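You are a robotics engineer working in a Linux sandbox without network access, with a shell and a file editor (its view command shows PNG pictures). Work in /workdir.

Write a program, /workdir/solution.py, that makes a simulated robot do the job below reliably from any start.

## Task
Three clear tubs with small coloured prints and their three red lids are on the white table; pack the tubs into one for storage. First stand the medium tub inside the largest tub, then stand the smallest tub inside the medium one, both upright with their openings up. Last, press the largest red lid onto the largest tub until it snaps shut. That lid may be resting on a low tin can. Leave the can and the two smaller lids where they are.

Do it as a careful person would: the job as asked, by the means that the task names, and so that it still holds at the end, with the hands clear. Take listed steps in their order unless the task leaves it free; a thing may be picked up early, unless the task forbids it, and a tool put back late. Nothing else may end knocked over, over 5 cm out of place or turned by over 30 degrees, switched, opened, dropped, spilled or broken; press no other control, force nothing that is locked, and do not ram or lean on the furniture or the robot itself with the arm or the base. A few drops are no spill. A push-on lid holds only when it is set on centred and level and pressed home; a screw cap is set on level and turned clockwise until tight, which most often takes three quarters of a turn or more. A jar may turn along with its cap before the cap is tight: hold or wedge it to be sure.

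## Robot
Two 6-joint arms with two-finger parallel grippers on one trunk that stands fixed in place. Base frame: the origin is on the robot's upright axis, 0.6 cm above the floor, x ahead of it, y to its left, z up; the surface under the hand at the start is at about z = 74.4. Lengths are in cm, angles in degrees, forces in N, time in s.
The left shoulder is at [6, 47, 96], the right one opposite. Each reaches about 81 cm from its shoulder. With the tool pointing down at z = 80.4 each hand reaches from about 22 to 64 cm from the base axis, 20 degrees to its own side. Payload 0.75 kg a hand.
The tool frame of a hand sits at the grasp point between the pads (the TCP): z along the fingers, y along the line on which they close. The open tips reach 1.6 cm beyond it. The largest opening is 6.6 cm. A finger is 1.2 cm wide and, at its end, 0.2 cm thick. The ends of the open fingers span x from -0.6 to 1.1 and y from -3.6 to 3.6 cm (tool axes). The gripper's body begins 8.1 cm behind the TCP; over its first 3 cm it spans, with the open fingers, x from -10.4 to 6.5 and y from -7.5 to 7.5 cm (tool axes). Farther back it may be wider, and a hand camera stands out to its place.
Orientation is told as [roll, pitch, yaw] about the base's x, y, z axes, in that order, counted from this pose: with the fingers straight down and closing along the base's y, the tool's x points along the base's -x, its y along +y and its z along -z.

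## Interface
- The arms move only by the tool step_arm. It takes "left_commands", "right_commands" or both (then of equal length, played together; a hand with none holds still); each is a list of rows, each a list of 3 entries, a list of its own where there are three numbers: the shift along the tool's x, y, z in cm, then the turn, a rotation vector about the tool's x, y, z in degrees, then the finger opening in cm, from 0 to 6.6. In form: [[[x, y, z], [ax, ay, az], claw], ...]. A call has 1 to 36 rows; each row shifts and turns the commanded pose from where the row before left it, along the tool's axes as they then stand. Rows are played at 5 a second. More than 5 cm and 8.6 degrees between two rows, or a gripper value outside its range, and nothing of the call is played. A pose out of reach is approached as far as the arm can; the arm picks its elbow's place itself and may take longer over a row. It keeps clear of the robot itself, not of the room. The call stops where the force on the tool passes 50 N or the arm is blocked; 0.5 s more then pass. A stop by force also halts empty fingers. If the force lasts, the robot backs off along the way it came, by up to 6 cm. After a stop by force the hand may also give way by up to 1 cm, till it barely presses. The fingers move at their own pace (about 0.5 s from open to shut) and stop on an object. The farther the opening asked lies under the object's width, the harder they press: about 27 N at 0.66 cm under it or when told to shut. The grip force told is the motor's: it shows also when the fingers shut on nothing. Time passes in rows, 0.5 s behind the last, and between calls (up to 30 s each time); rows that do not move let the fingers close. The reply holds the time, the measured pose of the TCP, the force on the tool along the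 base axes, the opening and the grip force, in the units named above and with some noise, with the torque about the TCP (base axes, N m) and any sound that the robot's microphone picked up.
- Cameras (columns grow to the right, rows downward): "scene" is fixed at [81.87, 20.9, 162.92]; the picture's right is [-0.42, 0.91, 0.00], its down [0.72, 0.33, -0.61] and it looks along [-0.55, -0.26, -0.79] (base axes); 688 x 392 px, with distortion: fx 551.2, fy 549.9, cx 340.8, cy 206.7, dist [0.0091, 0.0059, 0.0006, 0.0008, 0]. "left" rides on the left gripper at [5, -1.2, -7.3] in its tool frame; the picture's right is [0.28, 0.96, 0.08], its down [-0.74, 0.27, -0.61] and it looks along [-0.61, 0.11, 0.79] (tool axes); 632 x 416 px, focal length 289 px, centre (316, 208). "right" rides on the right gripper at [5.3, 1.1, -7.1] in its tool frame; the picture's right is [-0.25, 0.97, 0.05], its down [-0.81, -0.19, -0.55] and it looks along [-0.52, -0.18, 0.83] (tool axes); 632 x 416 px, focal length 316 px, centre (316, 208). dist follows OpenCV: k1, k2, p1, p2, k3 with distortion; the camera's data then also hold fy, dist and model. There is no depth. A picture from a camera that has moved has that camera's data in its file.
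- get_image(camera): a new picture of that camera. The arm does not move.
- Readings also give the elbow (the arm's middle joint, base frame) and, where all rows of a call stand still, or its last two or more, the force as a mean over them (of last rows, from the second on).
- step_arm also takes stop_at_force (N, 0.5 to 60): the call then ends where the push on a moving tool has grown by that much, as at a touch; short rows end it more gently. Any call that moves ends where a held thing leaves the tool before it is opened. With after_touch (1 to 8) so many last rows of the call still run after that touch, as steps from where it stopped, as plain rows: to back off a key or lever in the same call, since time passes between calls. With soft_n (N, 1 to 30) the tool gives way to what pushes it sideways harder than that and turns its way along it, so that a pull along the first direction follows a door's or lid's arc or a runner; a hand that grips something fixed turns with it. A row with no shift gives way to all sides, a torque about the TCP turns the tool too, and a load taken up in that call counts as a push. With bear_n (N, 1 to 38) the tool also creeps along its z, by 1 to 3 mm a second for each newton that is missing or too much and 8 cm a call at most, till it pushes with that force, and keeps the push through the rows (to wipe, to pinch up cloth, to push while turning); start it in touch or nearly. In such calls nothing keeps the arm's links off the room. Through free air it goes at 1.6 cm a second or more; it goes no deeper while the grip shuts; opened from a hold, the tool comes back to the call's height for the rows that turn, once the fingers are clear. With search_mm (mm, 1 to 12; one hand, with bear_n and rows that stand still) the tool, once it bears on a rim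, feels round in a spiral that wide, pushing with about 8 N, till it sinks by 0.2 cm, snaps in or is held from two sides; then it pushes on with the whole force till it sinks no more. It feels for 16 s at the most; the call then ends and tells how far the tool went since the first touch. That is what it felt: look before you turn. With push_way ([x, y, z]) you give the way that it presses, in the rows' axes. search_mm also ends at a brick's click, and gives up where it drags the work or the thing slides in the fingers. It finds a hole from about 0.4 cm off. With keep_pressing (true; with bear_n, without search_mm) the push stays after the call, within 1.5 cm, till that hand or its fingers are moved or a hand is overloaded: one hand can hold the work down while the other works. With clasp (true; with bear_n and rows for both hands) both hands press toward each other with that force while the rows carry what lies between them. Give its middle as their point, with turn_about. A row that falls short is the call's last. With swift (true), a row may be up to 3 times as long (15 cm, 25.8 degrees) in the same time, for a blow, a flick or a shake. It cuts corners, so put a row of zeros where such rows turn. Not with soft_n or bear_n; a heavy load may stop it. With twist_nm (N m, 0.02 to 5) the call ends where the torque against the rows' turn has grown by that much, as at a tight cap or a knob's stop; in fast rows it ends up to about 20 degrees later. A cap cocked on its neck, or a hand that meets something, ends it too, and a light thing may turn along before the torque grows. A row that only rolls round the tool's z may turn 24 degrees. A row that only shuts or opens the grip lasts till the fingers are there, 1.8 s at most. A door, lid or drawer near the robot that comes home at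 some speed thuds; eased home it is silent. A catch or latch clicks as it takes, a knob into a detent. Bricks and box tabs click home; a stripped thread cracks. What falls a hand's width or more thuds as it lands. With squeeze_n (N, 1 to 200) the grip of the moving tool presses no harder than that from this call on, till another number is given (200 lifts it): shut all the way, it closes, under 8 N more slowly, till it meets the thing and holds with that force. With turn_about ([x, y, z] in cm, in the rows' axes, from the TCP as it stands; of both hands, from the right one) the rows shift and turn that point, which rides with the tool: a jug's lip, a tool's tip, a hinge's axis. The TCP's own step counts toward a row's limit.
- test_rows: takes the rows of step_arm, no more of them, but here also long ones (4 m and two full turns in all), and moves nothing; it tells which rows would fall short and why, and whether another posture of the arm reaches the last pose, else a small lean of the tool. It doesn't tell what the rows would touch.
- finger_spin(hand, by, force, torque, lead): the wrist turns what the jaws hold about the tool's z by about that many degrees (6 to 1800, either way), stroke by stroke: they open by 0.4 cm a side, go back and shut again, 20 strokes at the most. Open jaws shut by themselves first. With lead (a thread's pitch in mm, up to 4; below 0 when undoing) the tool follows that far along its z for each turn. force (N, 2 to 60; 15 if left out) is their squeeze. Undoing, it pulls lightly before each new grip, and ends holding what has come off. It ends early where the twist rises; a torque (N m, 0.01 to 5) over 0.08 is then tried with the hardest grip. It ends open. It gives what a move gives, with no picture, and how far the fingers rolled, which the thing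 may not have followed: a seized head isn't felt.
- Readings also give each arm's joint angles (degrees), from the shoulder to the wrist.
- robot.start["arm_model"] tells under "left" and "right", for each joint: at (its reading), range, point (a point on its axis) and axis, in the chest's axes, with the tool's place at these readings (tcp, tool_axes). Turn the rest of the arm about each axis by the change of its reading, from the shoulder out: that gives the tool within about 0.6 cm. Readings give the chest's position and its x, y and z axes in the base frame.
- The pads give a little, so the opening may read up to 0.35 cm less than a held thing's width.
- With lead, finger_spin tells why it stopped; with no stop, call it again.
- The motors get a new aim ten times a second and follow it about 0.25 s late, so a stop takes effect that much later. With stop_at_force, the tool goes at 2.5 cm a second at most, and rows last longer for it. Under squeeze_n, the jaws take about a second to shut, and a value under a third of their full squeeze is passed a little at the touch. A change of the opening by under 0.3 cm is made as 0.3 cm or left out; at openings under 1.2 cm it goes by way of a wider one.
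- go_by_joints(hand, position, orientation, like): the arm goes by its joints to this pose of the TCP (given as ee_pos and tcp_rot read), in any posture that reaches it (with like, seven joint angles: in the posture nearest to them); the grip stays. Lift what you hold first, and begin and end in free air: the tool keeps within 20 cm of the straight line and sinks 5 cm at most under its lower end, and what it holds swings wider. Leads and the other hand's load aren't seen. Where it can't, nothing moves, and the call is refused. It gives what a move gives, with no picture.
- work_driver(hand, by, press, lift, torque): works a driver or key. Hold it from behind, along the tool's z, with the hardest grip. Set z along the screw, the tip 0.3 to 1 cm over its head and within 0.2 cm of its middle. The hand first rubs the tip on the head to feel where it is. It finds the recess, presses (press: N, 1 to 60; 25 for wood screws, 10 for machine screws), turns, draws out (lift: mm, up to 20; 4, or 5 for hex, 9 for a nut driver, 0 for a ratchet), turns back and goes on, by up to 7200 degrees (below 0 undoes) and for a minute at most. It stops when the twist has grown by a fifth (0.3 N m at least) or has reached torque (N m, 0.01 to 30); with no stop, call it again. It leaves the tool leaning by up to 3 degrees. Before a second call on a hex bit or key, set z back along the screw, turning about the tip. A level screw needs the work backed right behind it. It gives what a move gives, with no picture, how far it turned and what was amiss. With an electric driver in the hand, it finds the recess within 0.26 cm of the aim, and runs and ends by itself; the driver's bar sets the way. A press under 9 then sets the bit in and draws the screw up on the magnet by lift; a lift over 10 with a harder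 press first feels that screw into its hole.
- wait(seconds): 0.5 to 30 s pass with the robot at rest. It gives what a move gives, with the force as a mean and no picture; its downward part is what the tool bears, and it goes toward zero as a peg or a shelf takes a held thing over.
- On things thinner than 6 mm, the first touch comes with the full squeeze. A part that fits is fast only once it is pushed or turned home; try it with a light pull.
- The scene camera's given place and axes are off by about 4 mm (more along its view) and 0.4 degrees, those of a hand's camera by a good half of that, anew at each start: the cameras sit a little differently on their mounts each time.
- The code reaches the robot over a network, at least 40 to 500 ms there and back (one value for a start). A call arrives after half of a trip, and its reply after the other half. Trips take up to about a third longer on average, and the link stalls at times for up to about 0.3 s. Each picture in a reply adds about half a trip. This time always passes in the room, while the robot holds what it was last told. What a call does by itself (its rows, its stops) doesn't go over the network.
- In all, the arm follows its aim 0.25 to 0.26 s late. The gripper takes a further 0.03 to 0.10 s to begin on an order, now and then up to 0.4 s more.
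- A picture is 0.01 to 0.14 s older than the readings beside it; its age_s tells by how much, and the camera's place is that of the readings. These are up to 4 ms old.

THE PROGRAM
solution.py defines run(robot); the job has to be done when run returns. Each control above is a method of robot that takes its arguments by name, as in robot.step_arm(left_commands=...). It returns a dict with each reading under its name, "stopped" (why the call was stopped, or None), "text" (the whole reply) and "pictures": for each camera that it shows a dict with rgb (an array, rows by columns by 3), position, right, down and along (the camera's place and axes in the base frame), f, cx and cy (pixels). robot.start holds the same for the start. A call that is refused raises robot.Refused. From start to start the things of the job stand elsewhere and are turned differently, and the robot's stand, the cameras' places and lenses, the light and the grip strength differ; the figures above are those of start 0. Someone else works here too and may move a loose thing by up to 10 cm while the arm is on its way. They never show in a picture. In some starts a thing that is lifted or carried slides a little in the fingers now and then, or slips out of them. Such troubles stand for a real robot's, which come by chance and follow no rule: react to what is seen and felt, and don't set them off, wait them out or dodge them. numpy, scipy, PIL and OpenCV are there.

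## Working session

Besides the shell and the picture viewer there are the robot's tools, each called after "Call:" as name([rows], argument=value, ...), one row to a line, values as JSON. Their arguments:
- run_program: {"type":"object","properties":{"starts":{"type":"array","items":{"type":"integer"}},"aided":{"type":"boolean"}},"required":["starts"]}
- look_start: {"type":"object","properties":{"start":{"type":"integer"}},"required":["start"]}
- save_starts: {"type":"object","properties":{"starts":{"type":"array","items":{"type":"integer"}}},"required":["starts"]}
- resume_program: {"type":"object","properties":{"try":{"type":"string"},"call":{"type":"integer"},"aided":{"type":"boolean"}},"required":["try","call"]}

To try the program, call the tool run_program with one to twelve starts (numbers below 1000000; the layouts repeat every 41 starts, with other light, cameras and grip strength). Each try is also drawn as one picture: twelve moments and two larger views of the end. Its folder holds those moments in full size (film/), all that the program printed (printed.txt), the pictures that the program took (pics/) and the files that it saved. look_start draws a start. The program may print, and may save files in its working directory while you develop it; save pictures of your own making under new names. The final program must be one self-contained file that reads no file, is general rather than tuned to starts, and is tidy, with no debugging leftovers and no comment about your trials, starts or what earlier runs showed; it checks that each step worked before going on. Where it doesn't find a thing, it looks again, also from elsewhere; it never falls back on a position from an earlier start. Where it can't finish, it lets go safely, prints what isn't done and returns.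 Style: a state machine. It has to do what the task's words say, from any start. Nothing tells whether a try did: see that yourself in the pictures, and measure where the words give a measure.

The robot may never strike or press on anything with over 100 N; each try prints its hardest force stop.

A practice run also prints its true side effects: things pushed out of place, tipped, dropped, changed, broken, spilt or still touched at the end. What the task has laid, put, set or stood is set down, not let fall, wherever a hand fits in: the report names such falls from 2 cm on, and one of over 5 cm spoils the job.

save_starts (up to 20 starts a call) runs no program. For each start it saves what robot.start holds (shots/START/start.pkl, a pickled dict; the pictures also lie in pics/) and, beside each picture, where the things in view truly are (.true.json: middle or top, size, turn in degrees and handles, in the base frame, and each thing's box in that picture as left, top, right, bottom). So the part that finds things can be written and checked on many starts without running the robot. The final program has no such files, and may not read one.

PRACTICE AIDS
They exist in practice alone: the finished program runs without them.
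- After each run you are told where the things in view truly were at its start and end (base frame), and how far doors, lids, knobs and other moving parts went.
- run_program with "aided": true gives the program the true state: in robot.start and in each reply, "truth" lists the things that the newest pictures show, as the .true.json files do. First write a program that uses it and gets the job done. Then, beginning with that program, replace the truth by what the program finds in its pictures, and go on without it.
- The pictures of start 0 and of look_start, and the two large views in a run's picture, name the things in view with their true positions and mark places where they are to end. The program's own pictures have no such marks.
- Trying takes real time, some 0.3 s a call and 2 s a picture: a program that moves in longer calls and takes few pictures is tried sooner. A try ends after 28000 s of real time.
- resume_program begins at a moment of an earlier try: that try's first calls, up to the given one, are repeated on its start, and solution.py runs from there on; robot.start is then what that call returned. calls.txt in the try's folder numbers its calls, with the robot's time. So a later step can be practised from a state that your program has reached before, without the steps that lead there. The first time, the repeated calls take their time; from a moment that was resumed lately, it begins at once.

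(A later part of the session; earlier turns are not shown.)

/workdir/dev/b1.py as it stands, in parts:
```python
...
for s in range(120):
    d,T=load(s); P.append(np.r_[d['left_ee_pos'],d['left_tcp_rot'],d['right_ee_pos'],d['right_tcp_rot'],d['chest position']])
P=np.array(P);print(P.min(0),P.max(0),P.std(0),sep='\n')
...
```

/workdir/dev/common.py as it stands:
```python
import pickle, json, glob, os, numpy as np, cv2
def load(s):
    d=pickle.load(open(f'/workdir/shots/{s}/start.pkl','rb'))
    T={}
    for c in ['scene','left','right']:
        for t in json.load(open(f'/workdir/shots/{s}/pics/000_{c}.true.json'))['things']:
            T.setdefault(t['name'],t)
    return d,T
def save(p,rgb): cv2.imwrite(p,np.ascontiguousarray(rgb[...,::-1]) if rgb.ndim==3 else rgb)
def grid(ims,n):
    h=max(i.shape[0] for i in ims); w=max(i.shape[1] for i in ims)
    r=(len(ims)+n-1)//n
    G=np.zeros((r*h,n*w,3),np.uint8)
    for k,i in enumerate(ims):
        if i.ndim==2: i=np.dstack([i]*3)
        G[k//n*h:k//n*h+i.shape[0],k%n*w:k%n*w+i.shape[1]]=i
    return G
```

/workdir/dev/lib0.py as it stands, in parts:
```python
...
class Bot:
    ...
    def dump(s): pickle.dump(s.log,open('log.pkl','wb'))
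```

```bash
cd /workdir/src; cat > p1_base.py <<'E'
"""Nest three clear tubs and snap the largest red lid onto the largest tub.

Lengths are in cm, angles in degrees and forces in N, in the robot's base frame.
The file runs from geometry over vision, the arm and the planner to the state machine (class Job).
"""
from collections import Counter
from typing import NamedTuple

import cv2
import numpy as np
from scipy import ndimage as ndi
from scipy.optimize import least_squares
from scipy.spatial.transform import Rotation as Rot

# ------------------------------------------------------------------------------------------------
# Things and geometry
# ------------------------------------------------------------------------------------------------

UP = np.array([0.0, 0.0, 1.0])
TABLE = 75.0  # rough height at which searches begin; the hand cameras measure every working height
TALL = 25.0   # how high a bystander on the table is taken to be at the most


class Kind(NamedTuple):
    """A round thing, described by the rim on which the fingers pinch it."""
    name: str
    radius: float   # of the rim's middle line
    height: float   # of the rim above the thing's foot
    bite: float     # how far below the rim the fingertips grip
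    opening: float  # of the fingers while they come down


LARGE = Kind("large tub", 5.63, 6.7, 1.0, 3.0)
MEDIUM = Kind("medium tub", 4.68, 5.5, 0.95, 3.0)
SMALL = Kind("small tub", 3.53, 4.3, 0.95, 3.0)
LID = Kind("large lid", 5.68, 1.0, 0.5, 4.2)
TUBS = (LARGE, MEDIUM, SMALL)
FLOOR = 0.3                                            # thickness of a tub's bottom
LID_OUTLINE = ((6.05, -1.0), (6.0, -0.15), (5.85, 0))  # radius and height of the lid's edges
LID_RESTING = 0.8                                      # top of a loose, seated lid above the tub's rim


class Disc(NamedTuple):
    """Where a rim lies: its centre and the unit vector of its axis."""
    centre: np.ndarray
    axis: np.ndarray = UP

    def moved(self, shift):
        return Disc(self.centre + shift, self.axis)

    def raised(self, height):
        return self.moved(height * self.axis)


class Pose(NamedTuple):
    """Place and axes (as columns) of a tool; both may carry leading batch dimensions."""
    place: np.ndarray
    axes: np.ndarray

    def moved(self, shift):
        return Pose(self.place + shift, self.axes)

    def backed(self, distance):
        return self.moved(-distance * self.axes[..., 2])

    def to_tool(self, disc):
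        return Disc((disc.centre - self.place) @ self.axes, disc.axis @ self.axes)

    def to_base(self, disc):
        return Disc(self.place + self.axes @ disc.centre, self.axes @ disc.axis)


def norm(vectors):
    return np.linalg.norm(vectors, axis=-1)


def unit(vectors):
    return vectors / np.maximum(norm(vectors), 1e-9)[..., None]


def apart(a, b):
    """Distance between places as seen from above."""
    return norm(a[..., :2] - b[..., :2])


def angle(a, b):
    return np.degrees(np.arccos(np.clip(a @ b, -1, 1)))


def wrap(degrees):
    return (degrees + 180) % 360 - 180


def turn(order, *angles):
    return Rot.from_euler(order, np.stack(np.broadcast_arrays(*angles), -1), degrees=True).as_matrix()


def swing(a, b):
    """The smallest rotation that takes the unit vector a to b."""
    return Rot.from_rotvec(unit(np.cross(a, b)) * angle(a, b), degrees=True).as_matrix()


def spokes(count, axis=UP):
    """Unit vectors all round an axis."""
    a = np.arange(count) * 2 * np.pi / count
    u = unit(np.cross([0, 1, 0], axis))
    return np.outer(np.cos(a), u) + np.outer(np.sin(a), np.cross(axis, u))


def span(half, step):
    n = int(round(half / step))
    return np.arange(-n, n + 1) * step


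def lattice(*ranges):
    return np.stack(np.meshgrid(*ranges, indexing="ij"), -1).reshape(-1, len(ranges))


E
cat > p2_vision.py <<'E'
# ------------------------------------------------------------------------------------------------
# Vision
# ------------------------------------------------------------------------------------------------

class View:
    """A picture with the camera that took it."""

    def __init__(self, picture, shift=0.0):
        self.rgb = np.ascontiguousarray(picture["rgb"], np.uint8)
        self.eye = np.array(picture["position"], float) + shift
        self.axes = Rot.from_matrix(np.array([picture[k] for k in ("right", "down", "along")]).T).as_matrix()
        self.focal = np.array([picture["f"], picture.get("fy", picture["f"])], float)
        self.middle = np.array([picture["cx"], picture["cy"]], float)
        self.distortion = np.array(picture.get("dist", np.zeros(5)), float)

    def project(self, points):
        local = (points - self.eye) @ self.axes
        flat = local[..., :2] / np.maximum(local[..., 2:], 1e-3)
        if self.distortion.any():
            k1, k2, p1, p2, k3 = self.distortion
            x, y = np.clip(flat[..., 0], -1.2, 1.2), np.clip(flat[..., 1], -1.2, 1.2)
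            rr = np.minimum(x * x + y * y, 1.5)
            flat = flat * (1 + rr * (k1 + rr * (k2 + rr * k3)))[..., None] + np.stack(
                [2 * p1 * x * y + p2 * (rr + 2 * x * x), 2 * p2 * x * y + p1 * (rr + 2 * y * y)], -1)
        return flat * self.focal + self.middle

    def rays(self, pixels):
        flat = ((pixels - self.middle) / self.focal).reshape(-1, 1, 2)
        flat = cv2.undistortPoints(flat, np.eye(3), self.distortion)[:, 0]
        return np.c_[flat, np.ones(len(flat))] @ self.axes.T

    def hits(self, rays, disc):
        """Where rays meet the plane of a disc, counted from its centre."""
        depth = ((disc.centre - self.eye) @ disc.axis) / np.minimum(rays @ disc.axis, -1e-3)
        return self.eye + rays * depth[:, None] - disc.centre

    def read(self, image, points):
        return sample(image, self.project(points))


class Lead(NamedTuple):
    """A place at which a picture from afar suggests a thing."""
    score: float
    kind: Kind
    centre: np.ndarray


def sample(image, pixels):
    """Image values at fractional pixels; zero outside the picture."""
    rows = np.clip(pixels, -9, 9999).astype(np.float32).reshape(-1, pixels.shape[-2], 2)
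    parts = [cv2.remap(image, rows[i:i + 30000], None, cv2.INTER_LINEAR) for i in range(0, len(rows), 30000)]
    return np.concatenate(parts).reshape(pixels.shape[:-1] + image.shape[2:])


def blur(image, sigma):
    return cv2.GaussianBlur(image.astype(np.float32), (0, 0), sigma)


def grow(mask, size):
    return cv2.dilate(mask.astype(np.uint8), np.ones((size, size))) > 0


def across(tangents):
    return unit(tangents)[..., ::-1] * [-1, 1]


def camera_shift(view, pose):
    """How far a hand's camera sits from its given place (tool axes), by the outline of the open fingers."""
    edges = (([0.745, 3.565, 1.6], [-0.205, -0.42, 1], -np.linspace(0.25, 2.2, 8)),
             ([0.745, 3.3, 1.6], [-0.96, 0, 0], np.linspace(0.2, 0.8, 6)),
             ([-0.215, 3.3, 1.6], [-0.357, 0.098, -1], np.linspace(0.25, 2.2, 8)))
    points = np.concatenate([start + np.outer(steps, way) for start, way, steps in edges])
    ways = np.concatenate([np.tile(way, (len(steps), 1)) for _, way, steps in edges])
    points = pose.place + np.r_[points, points * [1, -1, 1]] @ pose.axes.T
    ways = np.r_[ways, ways * [-1, 1, -1]] @ pose.axes.T
    light = blur(view.rgb.max(2), 1.0)
    out = across(view.project(points + 0.01 * ways) - view.project(points))
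    shifts = lattice(span(0.7, 0.07), span(0.7, 0.07), span(1.2, 0.15)) @ view.axes.T
    pixels = view.project(points - shifts[:, None])
    contrast = np.log((sample(light, pixels + 3 * out) + 5) / (sample(light, pixels - 3 * out) + 5))
    shift = shifts[np.clip(contrast, -0.5, 0.5).mean(1).argmax()]
    line = view.project(points - shift)[:, None] + span(4, 0.1)[:, None] * out[:, None]
    rise = sample(light, line + 0.7 * out[:, None]) - sample(light, line - 0.7 * out[:, None])
    found = line[np.arange(len(line)), rise.argmax(1)]
    fit = least_squares(lambda s: ((view.project(points - s) - found) * out).sum(1), shift,
                        loss="soft_l1", f_scale=0.5)
    trace('camera shift', fit.x @ pose.axes, np.median(abs(fit.fun)))
    return fit.x @ pose.axes if np.median(abs(fit.fun)) < 0.8 else np.zeros(3)


def fit_disc(view, rays, weights, start, axis, outline, stiffness=0.3):
    """The disc whose outline the rays graze, with its axis drawn toward the given one, and each ray's miss."""
    def disc_of(x):
        return Disc(x[:3], unit(np.r_[x[3:], 1]))

    def misses(x):
        return np.min([norm(view.hits(rays, disc_of(x).raised(h))) - r for r, h in outline], 0)

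    fit = least_squares(lambda x: np.r_[weights * misses(x), stiffness * (x[3:] - axis[:2] / axis[2])],
                        np.r_[start.centre, start.axis[:2] / start.axis[2]], loss="cauchy", f_scale=0.04)
    return disc_of(fit.x), abs(misses(fit.x))


def within(view, disc, guess, reach, depth):
    """Whether a disc lies within reach of the guess across the line of sight, and within depth of its height."""
    aside = view.hits((disc.centre - view.eye)[None], guess)[0]
    return norm(aside) < 1.5 * reach and abs((disc.centre - guess.centre) @ guess.axis) < depth + 0.3


def see_rim(view, radius, guess, reach, depth):
    """A tub's rim near the guess, as a thin bright ring: the disc and a score from 0 to 1, or None and 0."""
    scale = view.focal[0] / norm(guess.centre - view.eye)
    light = blur(view.rgb.max(2), 1.5)
    clear = (light > 0.5 * np.percentile(light, 80)).astype(np.float32)
    clear = cv2.erode(clear, np.ones((9, 9)), borderValue=0)
    grey = np.log(view.rgb.mean(2) + 20)
    coarse, fine = blur(grey, max(0.8, 0.09 * scale)), blur(grey, max(0.7, 0.05 * scale))
    flank = max(0.3, 2.5 / scale)

    def ridge(image, centres, ways, radii):
        pixels = [view.project(centres + ways * (radii + k * flank)) for k in (-1, 0, 1)]
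        inner, crest, outer = (sample(image, p) for p in pixels)
        seen = sample(clear, pixels[0]) * sample(clear, pixels[2])
        return (2 * crest - inner - outer - 0.6 * abs(inner - outer)) * seen, seen

    sight = (guess.centre - view.eye) / abs(guess.centre - view.eye)[2]
    steps = lattice(span(reach, 0.15), span(reach, 0.15), span(depth, min(0.4, depth / 2)))
    centres = guess.centre + steps * [1, 1, 0] + steps[:, 2:] * sight
    votes = np.concatenate([
        np.tanh(ridge(coarse, part[:, None], spokes(48, guess.axis), radius)[0] / 0.04).clip(-0.2, 1).mean(1)
        for part in np.array_split(centres, len(centres) // 5000 + 1)])
    disc = Disc(centres[votes.argmax()], guess.axis)
    for half in (0.45, 0.3, 0.2, 0.15):
        ways, radii = spokes(180, disc.axis), radius + span(half, 0.015)
        crest, seen = ridge(fine, disc.centre, ways[:, None], radii[:, None])
        crest = ndi.gaussian_filter1d(np.clip(crest, -0.05, 0.4), 2, axis=0, mode="wrap")
        best, strength, seen = crest.argmax(1), crest.max(1), seen.min(1) > 0.9
        good = seen & (best > 0) & (best < len(radii) - 1) & (strength > 0.004)
        if good.sum() < 25:
            return None, 0.0
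        rays = (disc.centre + ways * radii[best][:, None] - view.eye)[good]
        weights = np.sqrt(np.clip(strength[good] / 0.04, 0, 1))
        disc, misses = fit_disc(view, rays, weights, disc, guess.axis, [(radius, 0)])
    score = weights[misses < 0.06].sum() / max(seen.sum(), 70)
    trace('   rim', radius, disc.centre - guess.centre, np.degrees(disc.axis - guess.axis)[:2], 'score', score, 'seen', seen.mean(), 'vote', votes.max(), 'h', np.median(strength[good]), 'ok', within(view, disc, guess, reach, depth))
    return (disc, score) if within(view, disc, guess, reach, depth) else (None, 0.0)


def red_outlines(view, least_area):
    """For each red patch, the rays along those parts of its outline that lie against something light."""
    image = blur(view.rgb, 1.0)
    redness = image[..., 0] - image[..., 1]
    red = (redness > 0.22 * (image[..., 0] + image[..., 1] + 10)) & (redness > 15)
    backdrop = 0.45 * np.percentile(image[..., 1], 90)
    steps = span(4, 0.25)
    for contour in cv2.findContours(red.astype(np.uint8), cv2.RETR_EXTERNAL, cv2.CHAIN_APPROX_NONE)[0]:
        if cv2.contourArea(contour) < least_area:
            continue
        line = ndi.gaussian_filter1d(contour[:, 0].astype(float), 2, axis=0, mode="wrap")
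        out = across(np.roll(line, -2, 0) - np.roll(line, 2, 0))
        out *= np.sign(((line - line.mean(0)) * out).sum())
        profile = sample(redness, line[:, None] + steps[:, None] * out[:, None])
        share = (profile - profile[:, -1:]) / np.maximum(profile[:, :1] - profile[:, -1:], 1e-3)
        offset = steps[0] + 0.25 * (share.sum(1) - 0.5)
        good = (sample(image[..., 1], line + 6 * out) > backdrop) & (abs(offset) < 2.5)
        if good.sum() > 20:
            yield view.rays((line + offset[:, None] * out)[good])


def fit_circle(points):
    """Centre, radius and typical miss of the circle through points that lie in a nearly level plane."""
    weights = np.ones(len(points))
    for _ in range(6):
        terms = np.c_[2 * points[:, :2], np.ones(len(points))]
        x, y, rest = np.linalg.lstsq(terms * weights[:, None], norm(points[:, :2]) ** 2 * weights, rcond=None)[0]
        centre, radius = np.array([x, y, 0]), np.sqrt(max(rest + x * x + y * y, 1e-6))
        misses = abs(apart(points, centre) - radius)
        weights = 1 / (1 + (misses / (2 * np.median(misses) + 0.03)) ** 2)
    return centre, radius, np.median(misses)


def see_lid(view, guess, reach, depth):
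    """The large lid near the guess, by its red outline, or None."""
    outlines = sorted(red_outlines(view, 1500), key=len, reverse=True)
    for rays in outlines:
        centre, radius, _ = fit_circle(view.hits(rays, guess.raised(-0.5)))
        sight = (guess.raised(-0.5).centre + centre - view.eye) * (LID_OUTLINE[0][0] + 0.15) / radius
        disc = Disc(view.eye + sight, guess.axis).raised(0.5)
        for stiffness in (30, 0.3):
            disc, misses = fit_disc(view, rays, 1, disc, guess.axis, LID_OUTLINE, stiffness)
        arc = (unit(view.hits(rays[misses < 0.08], disc)) @ spokes(36, disc.axis).T > 0.996).any(0).mean()
        trace('   lid', disc.centre - guess.centre, np.degrees(disc.axis - guess.axis)[:2], 'miss', np.median(misses) * 10, 'arc', arc, 'ok', within(view, disc, guess, reach, depth))
        if arc > 0.3 and np.median(misses) < 0.08 and within(view, disc, guess, reach, depth):
            return disc
    return None


def see(view, kind, guess, reach, depth):
    """The disc of a thing in a close view, or None if it is not near the guess."""
    if kind is LID:
        return see_lid(view, guess, reach, depth)
    disc, score = see_rim(view, kind.radius, guess, reach, depth)
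    return disc if score > 0.45 else None


def lid_leads(view):
    """Red discs of about the large lid's size."""
    plane = Disc((TABLE + 3.5) * UP)
    for rays in red_outlines(view, 150):
        centre, radius, miss = fit_circle(view.hits(rays, plane))
        yield Lead(1.7 - abs(radius - 6.2) - 3 * miss, LID, plane.centre + centre)


def tub_leads(view):
    """Places where a ring of small dark prints lies under a thin bright rim, on a plain light ground."""
    smooth, ground = blur(view.rgb, 0.9), cv2.medianBlur(view.rgb, 15).astype(np.float32)
    white = np.median(ground[ground.mean(2) >= np.percentile(ground.mean(2), 60)], 0)
    tone = (ground / white).mean(2)
    plain = ((tone > 0.42) & (np.ptp(ground / white, axis=2) < 0.2 * tone)).astype(np.float32)
    dip = (1 - smooth / (ground + 1)).max(2)
    _, labels, boxes, _ = cv2.connectedComponentsWithStats(((dip > 0.1) | (plain == 0)).astype(np.uint8))
    bulky = boxes[:, 2:4].max(1) > 28
    bulky[labels[(smooth / white).max(2) < 0.42]] = True
    bulky[0] = False
    prints = np.clip((dip - 0.035) / 0.12, 0, 1) * ~grow(bulky[labels], 7)
    smear = blur(prints, 1.0)
    grey = blur(np.log(view.rgb.mean(2) + 20), 0.6)
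    beside = np.maximum(grey, np.log(blur(cv2.medianBlur(view.rgb, 9).mean(2), 1.0) + 20) - 0.02)
    grain = max(np.median(abs(grey - blur(grey, 2))[plain > 0]), 1e-3)
    feet = lattice(np.arange(0.0, 85), np.arange(-125.0, 125), [TABLE])[:, None]
    feet = feet[view.read(grow(plain, 15).astype(np.float32), feet + 2 * UP)[:, 0] > 0]
    if not len(feet):
        return
    ring, nudges = spokes(32), lattice(span(0.4, 0.2), span(0.4, 0.2), [0])
    behind = np.clip(0.5 + 2.5 * ((feet - view.eye) / abs(feet - view.eye)[..., 2:])[:, 0] @ ring.T, 0, 1)

    def all_round(values):
        return np.sqrt(values.reshape(len(values), 4, -1).mean(2)).mean(1)

    for kind in TUBS:
        radius, rise = kind.radius, kind.height * UP
        on_wall = all_round(np.mean([view.read(smear, feet + ring * radius * (0.895 + 0.08 * t) + rise * t)
                                     for t in (0.4, 0.6)], 0))
        around = view.project(feet + ring * (radius + 1.27) + rise * behind[..., None])
        off_wall = all_round(sample(smear, around))
        best = np.argsort(0.7 * off_wall - on_wall)[:800]
        inside = view.project(feet[best] + ring * radius * 0.6 + rise / 2)
        tint = np.log((np.median(sample(smooth, around[best]), 1) + 10) / (np.median(sample(smooth, inside), 1) + 10))
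        centres = feet[best] + nudges + rise
        rim = view.project(centres[:, :, None] + spokes(64) * (radius + 0.07))
        out = 2 * across(np.roll(rim, 1, 2) - np.roll(rim, -1, 2))
        a, b = (sample(grey, rim) - sample(beside, rim + side * out) for side in (1, -1))
        crest = (np.tanh((a + b - 0.5 * abs(a - b)) / (8 * grain)) * sample(plain, rim) * (abs(a - b) < 0.25)).mean(2)
        pick = np.arange(len(best)), crest.argmax(1)
        scores = (crest[pick] - 0.39 * np.median(crest, 1) + on_wall[best] - 0.84 * off_wall[best]
                  - 0.12 * np.sqrt(sample(prints, rim[pick]).mean(1)) + 0.3 * sample(plain, inside).mean(1)
                  - 0.37 * np.minimum(abs(tint.mean(1)), 0.3) - np.minimum(np.ptp(tint, axis=1), 0.1))
        for _ in range(6):
            centre = centres[pick][scores.argmax()]
            yield Lead(scores.max(), kind, centre)
            scores[apart(centres[pick], centre) < 4] = -9


E
cd ../dev; cat > ld.py <<'E'
import sys,glob,time
from common import *
np.set_printoptions(precision=2,suppress=True,linewidth=200)
VERB=[False]
def trace(*a):
    if VERB[0]: print(*[round(float(x),2) if isinstance(x,(float,np.floating)) else x for x in a])
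for f in sorted(glob.glob('/workdir/src/p*.py')): exec(compile(open(f).read(),f,'exec'))
NAME={LARGE:'large printed tub',MEDIUM:'medium printed tub',SMALL:'small printed tub',LID:'large lid'}
LAY=pickle.load(open('/workdir/dev/lay.pkl','rb'))
def true_top(T,k):
    t=T[NAME[k]];return np.r_[t['centre'][:2],t['centre'][2]-t['size'][2]/2+k.height]
E
cat > b3.py <<'E'
from ld import *
OUT={};t0=time.time()
for s in range(120):
    d,T=load(s);v=View(d['pictures']['scene']);T=LAY[s%41]
    L=list(tub_leads(v))+list(lid_leads(v));OUT[s]=[(l.score,l.kind.name,l.centre) for l in L]
    for k in NAME:
        if NAME[k] not in T: print(s,'no truth',k.name,[(round(l.score,2),l.centre) for l in L if l.kind is k]);continue
        c=true_top(T,k);a=max([l.score for l in L if l.kind is k and apart(l.centre,c)<3.5],default=-9);b=max([l.score for l in L if l.kind is k and apart(l.centre,c)>=3.5],default=-9)
        if a<.85 or b>a-.1: print(s,k.name,'true %.2f false %.2f'%(a,b))
print(time.time()-t0);pickle.dump(OUT,open('leads.pkl','wb'))
E
python3 b3.py
```

```text
5 large lid true -1.23 false 0.38
7 no truth large lid [(np.float64(-0.8), array([  47.29, -105.58,   78.5 ])), (np.float64(0.39), array([  35.04, -117.65,   78.5 ])), (np.float64(1.53), array([ 60.23, -72.51,  78.5 ]))]
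8 small tub true 0.82 false 0.78
9 no truth large lid [(np.float64(0.4), array([91.83, 56.08, 78.5 ])), (np.float64(-0.77), array([75.41, 66.95, 78.5 ])), (np.float64(1.5), array([57.67, 80.81, 78.5 ]))]
17 medium tub true 0.79 false 0.78
19 small tub true 0.76 false 0.82
23 large lid true 0.55 false 0.28
27 medium tub true -9.00 false 0.70
32 large lid true -1.03 false 0.35
35 small tub true 0.94 false 0.85
37 large lid true 0.24 false 0.38
40 small tub true 0.81 false 0.81
47 small tub true 0.73 false 0.72
48 large tub true 0.73 false 0.68
48 small tub true 0.73 false 0.64
48 no truth large lid [(np.float64(1.51), array([ 60.01, -75.23,  78.5 ])), (np.float64(-0.87), array([  47.81, -106.81,   78.5 ])), (np.float64(0.34), array([  35.22, -119.08,   78.5 ]))]
50 large tub true 0.81 false 0.66
50 no truth large lid [(np.float64(-0.75), array([74.96, 70.01, 78.5 ])), (np.float64(0.51), array([91.58, 59.25, 78.5 ])), (np.float64(1.49), array([56.98, 80.5 , 78.5 ]))]
54 large tub true 0.79 false 0.63
56 medium tub true 0.92 false 0.94
60 small tub true 0.70 false 0.63
61 large tub true 0.62 false 0.78
70 large tub true 0.51 false 0.62
71 large lid true -9.00 false 0.54
74 medium tub true 0.90 false 0.86
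75 large lid true 0.70 false 0.30
80 large tub true -9.00 false 0.80
80 medium tub true 0.80 false 0.74
80 large lid true -9.00 false 0.99
89 small tub true 0.72 false 0.76
89 no truth large lid [(np.float64(1.57), array([ 60.84, -74.19,  78.5 ])), (np.float64(-0.73), array([  48.17, -105.51,   78.5 ])), (np.float64(0.42), array([  35.86, -117.54,   78.5 ]))]
91 no truth large lid [(np.float64(-0.55), array([73.97, 66.21, 78.5 ])), (np.float64(0.76), array([56.71, 83.77, 78.5 ]))]
103 large lid true -0.58 false 0.23
106 small tub true 0.90 false 0.83
111 medium tub true 0.84 false 0.89
114 small tub true 0.75 false 0.59
80.5669174194336
```

```bash
cd /workdir/dev; cat > b4.py <<'E'
from ld import *
ims=[]
for s in (5,23,32,37,71,80,103,91,27):
    d,T=load(s);v=View(d['pictures']['scene']);im=np.clip(v.rgb*190./np.percentile(v.rgb,90),0,255).astype(np.uint8)
    for r in red_outlines(v,150):
        u=v.project(v.eye+r).round().astype(int);im[u[:,1].clip(0,391),u[:,0].clip(0,687)]=(0,255,0)
        print(s,len(r),fit_circle(v.hits(r,Disc(78.5*UP))))
    ims.append(cv2.resize(im,None,fx=.8,fy=.8,interpolation=cv2.INTER_AREA))
save('t.png',grid(ims,3))
print(load(7)[1].keys())
E
python3 b4.py | sed 's/np.float64//g' | cut -c1-100
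```

```text
5 116 (array([ 49.4 , -68.65,   0.  ]), (3.8515466194091594), (0.02271429618731524))
5 171 (array([ 51.03, -21.28,   0.  ]), (4.734138636346877), (0.48910199441200586))
5 134 (array([ 34.91, -79.62,   0.  ]), (4.992081490242968), (0.03635430190584632))
23 45 (array([61.16, -9.39,  0.  ]), (3.8026074673994756), (0.01581545041490484))
23 209 (array([55.86, 16.43,  0.  ]), (5.907313232481516), (0.28470239414602183))
23 146 (array([ 61.39, -27.16,   0.  ]), (4.864740854569262), (0.028426502103608087))
32 136 (array([24.28, 94.06,  0.  ]), (4.611625062155431), (0.3799443891809795))
32 95 (array([56.04, 94.17,  0.  ]), (3.7822290684056714), (0.030597484900088734))
32 110 (array([70.66, 83.75,  0.  ]), (4.949026946177824), (0.03405061067576076))
37 108 (array([61.42, -8.13,  0.  ]), (3.7839061566172782), (0.03856640811141632))
37 142 (array([48.38, 25.16,  0.  ]), (5.608257020126869), (0.28869243596199823))
37 135 (array([ 61.39, -27.51,   0.  ]), (4.935968376318872), (0.018085529186275373))
71 73 (array([ 61.14, -34.32,   0.  ]), (4.863886703582124), (0.05759039175356406))
71 48 (array([ 59.81, -17.86,   0.  ]), (3.8265233194098927), (0.03769704399561924))
71 42 (array([ 68.83, 102.89,   0.  ]), (5.417190502370982), (0.1267941629580931))
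80 65 (array([ 82.22, -15.56,   0.  ]), (4.876775518026343), (0.06142944992052701))
80 46 (array([79.42,  2.84,  0.  ]), (3.9068403555447286), (0.08910628118263375))
80 70 (array([59.86, 32.75,  0.  ]), (6.509823511528197), (0.13249000223613638))
103 170 (array([47.13, 28.73,  0.  ]), (5.269567557143291), (0.45025086666043546))
103 108 (array([60.73,  0.14,  0.  ]), (3.745548914789549), (0.05224420564268728))
103 130 (array([ 58.71, -18.08,   0.  ]), (4.850893331665183), (0.03864115927718892))
91 87 (array([73.97, 66.21,  0.  ]), (4.21694710561245), (0.088260032765751))
91 114 (array([56.71, 83.77,  0.  ]), (6.780224874417342), (0.12002273393447993))
27 164 (array([40.99, 28.31,  0.  ]), (6.102298522214719), (0.01445686453082784))
27 120 (array([59.4 ,  2.93,  0.  ]), (3.8073676874986635), (0.05437141363728015))
27 131 (array([ 58.45, -13.49,   0.  ]), (4.903968902266609), (0.045850333567145185))
dict_keys(['medium printed tub', 'tub large', 'small printed tub', 'tub medium', 'large printed tub'
```

View /workdir/dev/t.png

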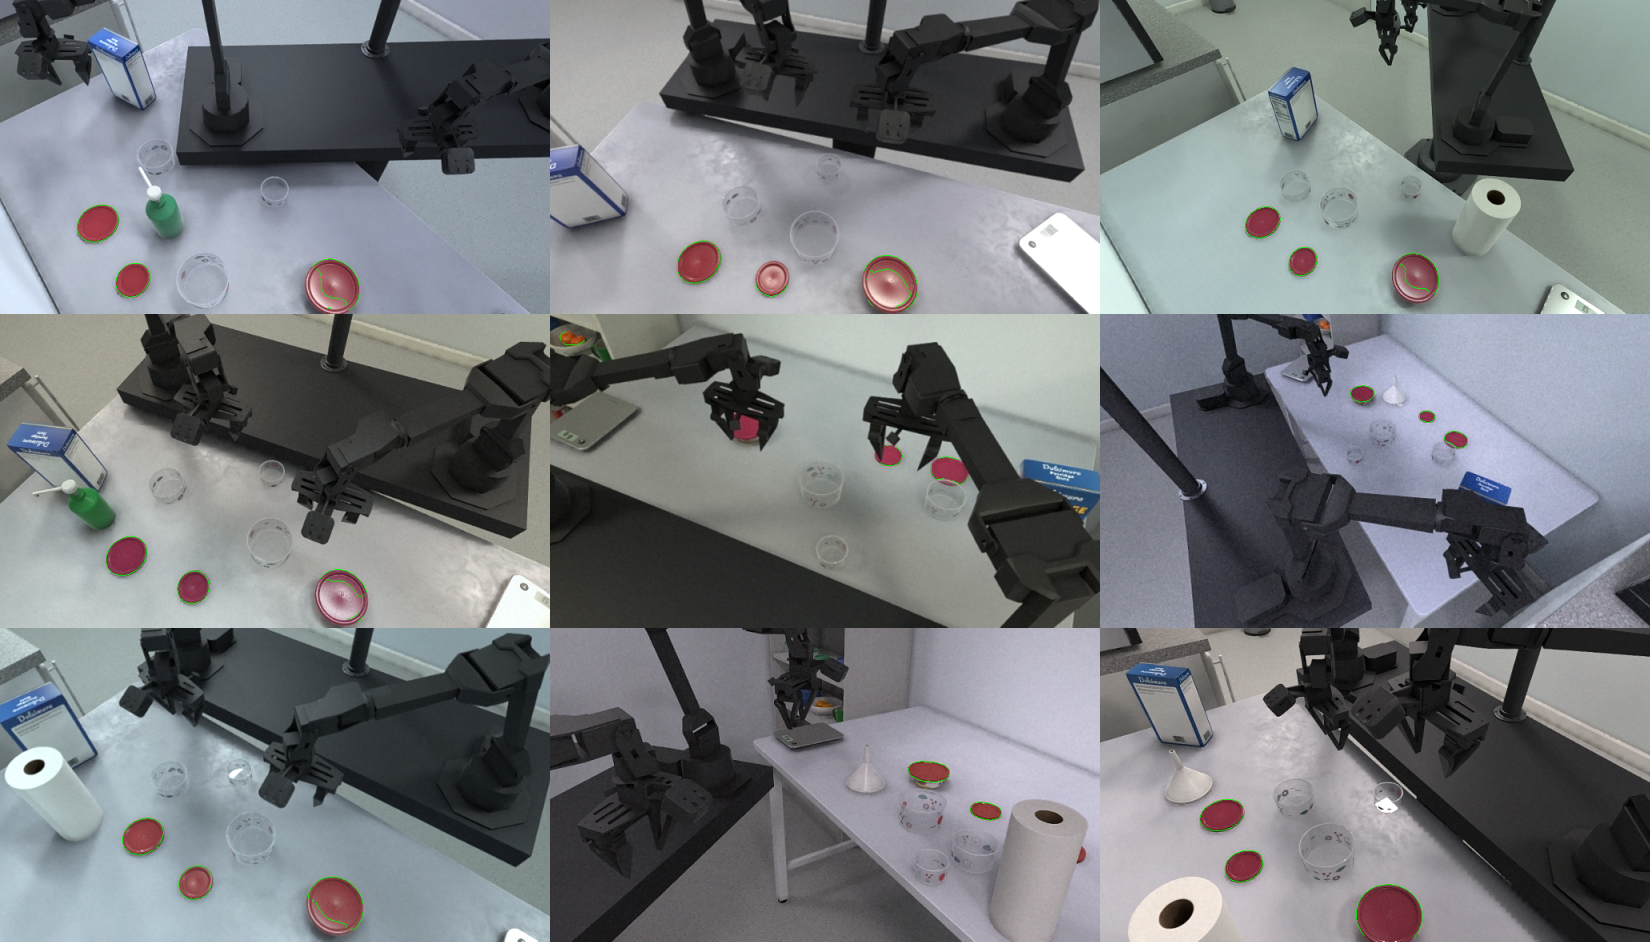

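```bash
cd /workdir/src; python3 - <<'E'
s=open('p2_vision.py').read()
a=s.index("def red_outlines");b=s.index("def fit_circle")
s=s[:a]+'''def redness_of(view):
    """How much redder than the picture's light parts each pixel is, and the convex red patches."""
    image = blur(view.rgb, 1.0)
    light = image[image[..., 1] >= np.percentile(image[..., 1], 85)]
    redness = image[..., 0] - image[..., 1] * np.median((light[:, 0] + 1) / (light[:, 1] + 1))
    red = ((redness > 0.14 * (image[..., 0] + image[..., 1] + 10)) & (redness > 15)).astype(np.uint8)
    for contour in cv2.findContours(red, cv2.RETR_EXTERNAL, cv2.CHAIN_APPROX_SIMPLE)[0]:
        cv2.fillConvexPoly(red, cv2.convexHull(contour), 1)
    return redness, red


def red_outlines(view, least_area):
    """For each red patch, the rays along those parts of its outline that lie against something light."""
    redness, red = redness_of(view)
    green = blur(view.rgb[..., 1], 1.0)
    steps = span(4, 0.25) - 0.5
    for contour in cv2.findContours(red, cv2.RETR_EXTERNAL, cv2.CHAIN_APPROX_NONE)[0]:
        if cv2.contourArea(contour) < least_area:
            continue
        line = ndi.gaussian_filter1d(contour[:, 0].astype(float), 2, axis=0, mode="wrap")
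        out = across(np.roll(line, -2, 0) - np.roll(line, 2, 0))
        out *= np.sign(((line - line.mean(0)) * out).sum())
        profile = sample(redness, line[:, None] + steps[:, None] * out[:, None])
        fall = profile[:, 0] - profile[:, -1]
        offset = steps[0] + 0.25 * ((profile - profile[:, -1:]).sum(1) / np.maximum(fall, 1) - 0.5)
        good = (sample(green, line + 5 * out) > 0.45 * np.percentile(green, 90)) & (abs(offset) < 3) & (fall > 12)
        if good.sum() > 20:
            yield view.rays((line + offset[:, None] * out)[good])


'''+s[b:]
s=s.replace("1.7 - abs(radius - 6.2) - 3 * miss","1.6 - 0.9 * abs(radius - 6.35) - 1.5 * miss")
open('p2_vision.py','w').write(s)
E
cd ../dev; sed -i 's/<3.5/<5/; s/>=3.5/>=5/' b3.py; python3 b3.py | grep -v "no truth"; python3 -c "
import pickle
for l in pickle.load(open('leads.pkl','rb'))[27]: print(l)
print(pickle.load(open('lay.pkl','rb'))[27])"
```

```text
8 small tub true 0.82 false 0.78
17 medium tub true 0.79 false 0.78
19 small tub true 0.76 false 0.82
27 medium tub true -9.00 false 0.70
35 small tub true 0.94 false 0.85
40 small tub true 0.81 false 0.81
47 small tub true 0.73 false 0.72
48 large tub true 0.73 false 0.68
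48 small tub true 0.73 false 0.64
50 large tub true 0.81 false 0.66
54 large tub true 0.79 false 0.63
56 medium tub true 0.92 false 0.94
60 small tub true 0.70 false 0.63
61 large tub true 0.62 false 0.78
70 large tub true 0.51 false 0.62
71 large lid true -9.00 false 0.63
74 medium tub true 0.90 false 0.86
80 large tub true 0.74 false 0.80
80 medium tub true 0.80 false 0.74
89 small tub true 0.72 false 0.76
106 small tub true 0.90 false 0.83
111 medium tub true 0.84 false 0.89
114 small tub true 0.75 false 0.59
76.03170084953308
(np.float32(1.6983731), 'large tub', array([43.6, 10. , 81.7]))
(np.float32(0.62397975), 'large tub', array([  27.4, -110.4,   81.7]))
(np.float32(0.61273366), 'large tub', array([  45.2, -103.8,   81.7]))
(np.float32(0.59922457), 'large tub', array([  43.6, -114.4,   81.7]))
(np.float32(0.59446126), 'large tub', array([  47.6, -109.2,   81.7]))
(np.float32(0.5934612), 'large tub', array([  42. , -108.4,   81.7]))
(np.float32(0.70185745), 'medium tub', array([  36.4, -104.2,   80.5]))
(np.float32(0.69807404), 'medium tub', array([43. , 10.2, 80.5]))
(np.float32(0.6796602), 'medium tub', array([24.4,  2.6, 80.5]))
(np.float32(0.6659006), 'medium tub', array([  56.6, -112.4,   80.5]))
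(np.float32(0.65394896), 'medium tub', array([  40.4, -110.4,   80.5]))
(np.float32(0.6426971), 'medium tub', array([  49.4, -112.4,   80.5]))
(np.float32(1.0968223), 'small tub', array([22.6,  2.6, 79.3]))
(np.float32(0.7439623), 'small tub', array([ 57.4, -83.4,  79.3]))
(np.float32(0.72376114), 'small tub', array([  46.2, -112.4,   79.3]))
(np.float32(0.7108275), 'small tub', array([  65.6, -106.2,   79.3]))
(np.float32(0.7011889), 'small tub', array([  42.6, -108. ,   79.3]))
(np.float32(0.6905784), 'small tub', array([  55.8, -114.6,   79.3]))
(np.float64(1.357497241191383), 'large lid', array([40.99240096, 28.30442981, 78.5       ]))
(np.float64(-0.7384975764134969), 'large lid', array([59.3927999,  2.9200166, 78.5      ]))
(np.float64(0.24093323086598328), 'large lid', array([ 58.43086229, -13.48663334,  78.5       ]))
{'medium printed tub': {'name': 'medium printed tub', 'centre': [43.8, -9.0, 77.8], 'size': [9.6, 9.6, 5.6], 'yaw': -146.0, 'tilt': 0, 'foot_top_z': [75.0, 80.6], 'box': [217, 188, 268, 240]}, 'small printed tub': {'name': 'small printed tub', 'centre': [24.1, 3.0, 77.2], 'size': [7.3, 7.3, 4.4], 'yaw': -14.0, 'tilt': 0, 'foot_top_z': [75.0, 79.4], 'box': [342, 192, 379, 231]}, 'large printed tub': {'name': 'large printed tub', 'centre': [45.1, 10.4, 78.4], 'size': [11.5, 11.5, 6.8], 'yaw': -63.0, 'tilt': 0, 'foot_top_z': [75.0, 81.8], 'box': [248, 244, 319, 319]}, 'large lid': {'name': 'large lid', 'centre': [42.6, 29.1, 79.0], 'size': [12.1, 12.1, 1.0], 'yaw': -69.0, 'tilt': 0, 'foot_top_z': [78.5, 79.4], 'box': [320, 320, 403, 401]}, 'small lid': {'name': 'small lid', 'centre': [60.9, 0.9, 75.5], 'size': [7.9, 7.9, 1.0], 'yaw': -118.0, 'tilt': 0, 'foot_top_z': [75.0, 75.9], 'box': [155, 278, 204, 319]}, 'can of tuna': {'name': 'can of tuna', 'centre':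 [42.6, 29.1, 76.9], 'size': [8.5, 8.5, 3.8], 'yaw': -69.0, 'tilt': 0, 'foot_top_z': [75.0, 78.8]}, 'medium lid': {'name': 'medium lid', 'centre': [59.9, -16.5, 75.5], 'size': [10.2, 10.2, 1.0], 'yaw': -127.0, 'tilt': 0, 'foot_top_z': [75.0, 75.9], 'box': [124, 214, 180, 255]}, 'washing-up liquid': {'name': 'washing-up liquid', 'centre': [61.9, 33.4, 82.3], 'size': [7.2, 7.2, 14.7], 'yaw': 179.0, 'tilt': 0, 'foot_top_z': [75.0, 89.7]}, 'funnel': {'name': 'funnel', 'centre': [64.2, -31.8, 81.2], 'size': [13.5, 11.5, 12.5], 'yaw': -72.0, 'tilt': 0, 'foot_top_z': [75.0, 87.5], 'box': [80, 152, 142, 220]}, 'kitchen roll': {'name': 'kitchen roll', 'centre': [71.8, 21.2, 86.5], 'size': [11.2, 11.2, 23.0], 'yaw': -68.0, 'tilt': 0, 'foot_top_z': [75.0, 98.0], 'box': [-13, 200, 93, 303]}}
```

```bash
cd /workdir/dev; cat > b5.py <<'E'
from ld import *
def table_pixels(view):
    image = blur(view.rgb, 1.5) + 8
    light = np.log(image.mean(2))
    tint = np.dstack([np.log(image[..., 2] / image[..., :2].mean(2)), np.log(image[..., 0] / image[..., 1])])
    red = redness_of(view)[1]
    red = cv2.morphologyEx(red, cv2.MORPH_OPEN, np.ones((9, 9)))
    bright = light > np.percentile(light, 85) - 0.8
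    seeds = grow(red, 61) & ~grow(red, 21) & bright
    rows, columns = np.indices(light.shape) / 400
    terms = np.dstack([rows, columns, light]) - [rows[seeds].mean(), columns[seeds].mean(), light[seeds].mean()]
    terms = np.dstack([np.ones_like(light), terms])
    even = ndi.gaussian_gradient_magnitude(light, 1.0) < 0.02
    expected = np.median(tint[seeds], 0)
    for _ in range(4):
        alike = bright & (norm(blur(tint - expected,1.)) < 0.028)
        labels = ndi.label(~grow(~(alike & even), 5))[0]
        votes = np.bincount(labels[seeds], minlength=labels.max() + 1); votes[0] = 0
        table = (votes > 0.1 * votes.max())[labels]
        known = terms[table]
        expected = terms @ np.linalg.solve(known.T @ known + len(known) * np.diag([0, .003, .003, .003]), known.T @ tint[table])
    hull = np.zeros(light.shape, np.uint8)
    cv2.fillConvexPoly(hull, cv2.convexHull(cv2.findNonZero(grow(table, 9).astype(np.uint8))), 1)
    dark = ~bright & (norm(tint - expected) < .25)
    return alike, table, hull>0, dark, red>0
if __name__=='__main__':
  ims=[]
  for s in map(int,sys.argv[1:]):
    d,T=load(s);v=View(d['pictures']['scene']);im=np.clip(v.rgb*190./np.percentile(v.rgb,90),0,255)
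    alike,table,hull,dark,red=table_pixels(v)
    im[table]*=[.7,1,.7];im[~alike&~dark&~red]*=[1,.6,1];im[hull&grow(~hull,5)]=(255,255,0)
    ims.append(cv2.resize(im.astype(np.uint8),None,fx=.5,fy=.5,interpolation=cv2.INTER_AREA))
  save('t.png',grid(ims,5))
E
python3 b5.py 0 1 3 4 5 7 9 11 14 17 20 25 27 29 30 31 32 34 35 37 38 80 91 103 71
```

```text
(no output)
```

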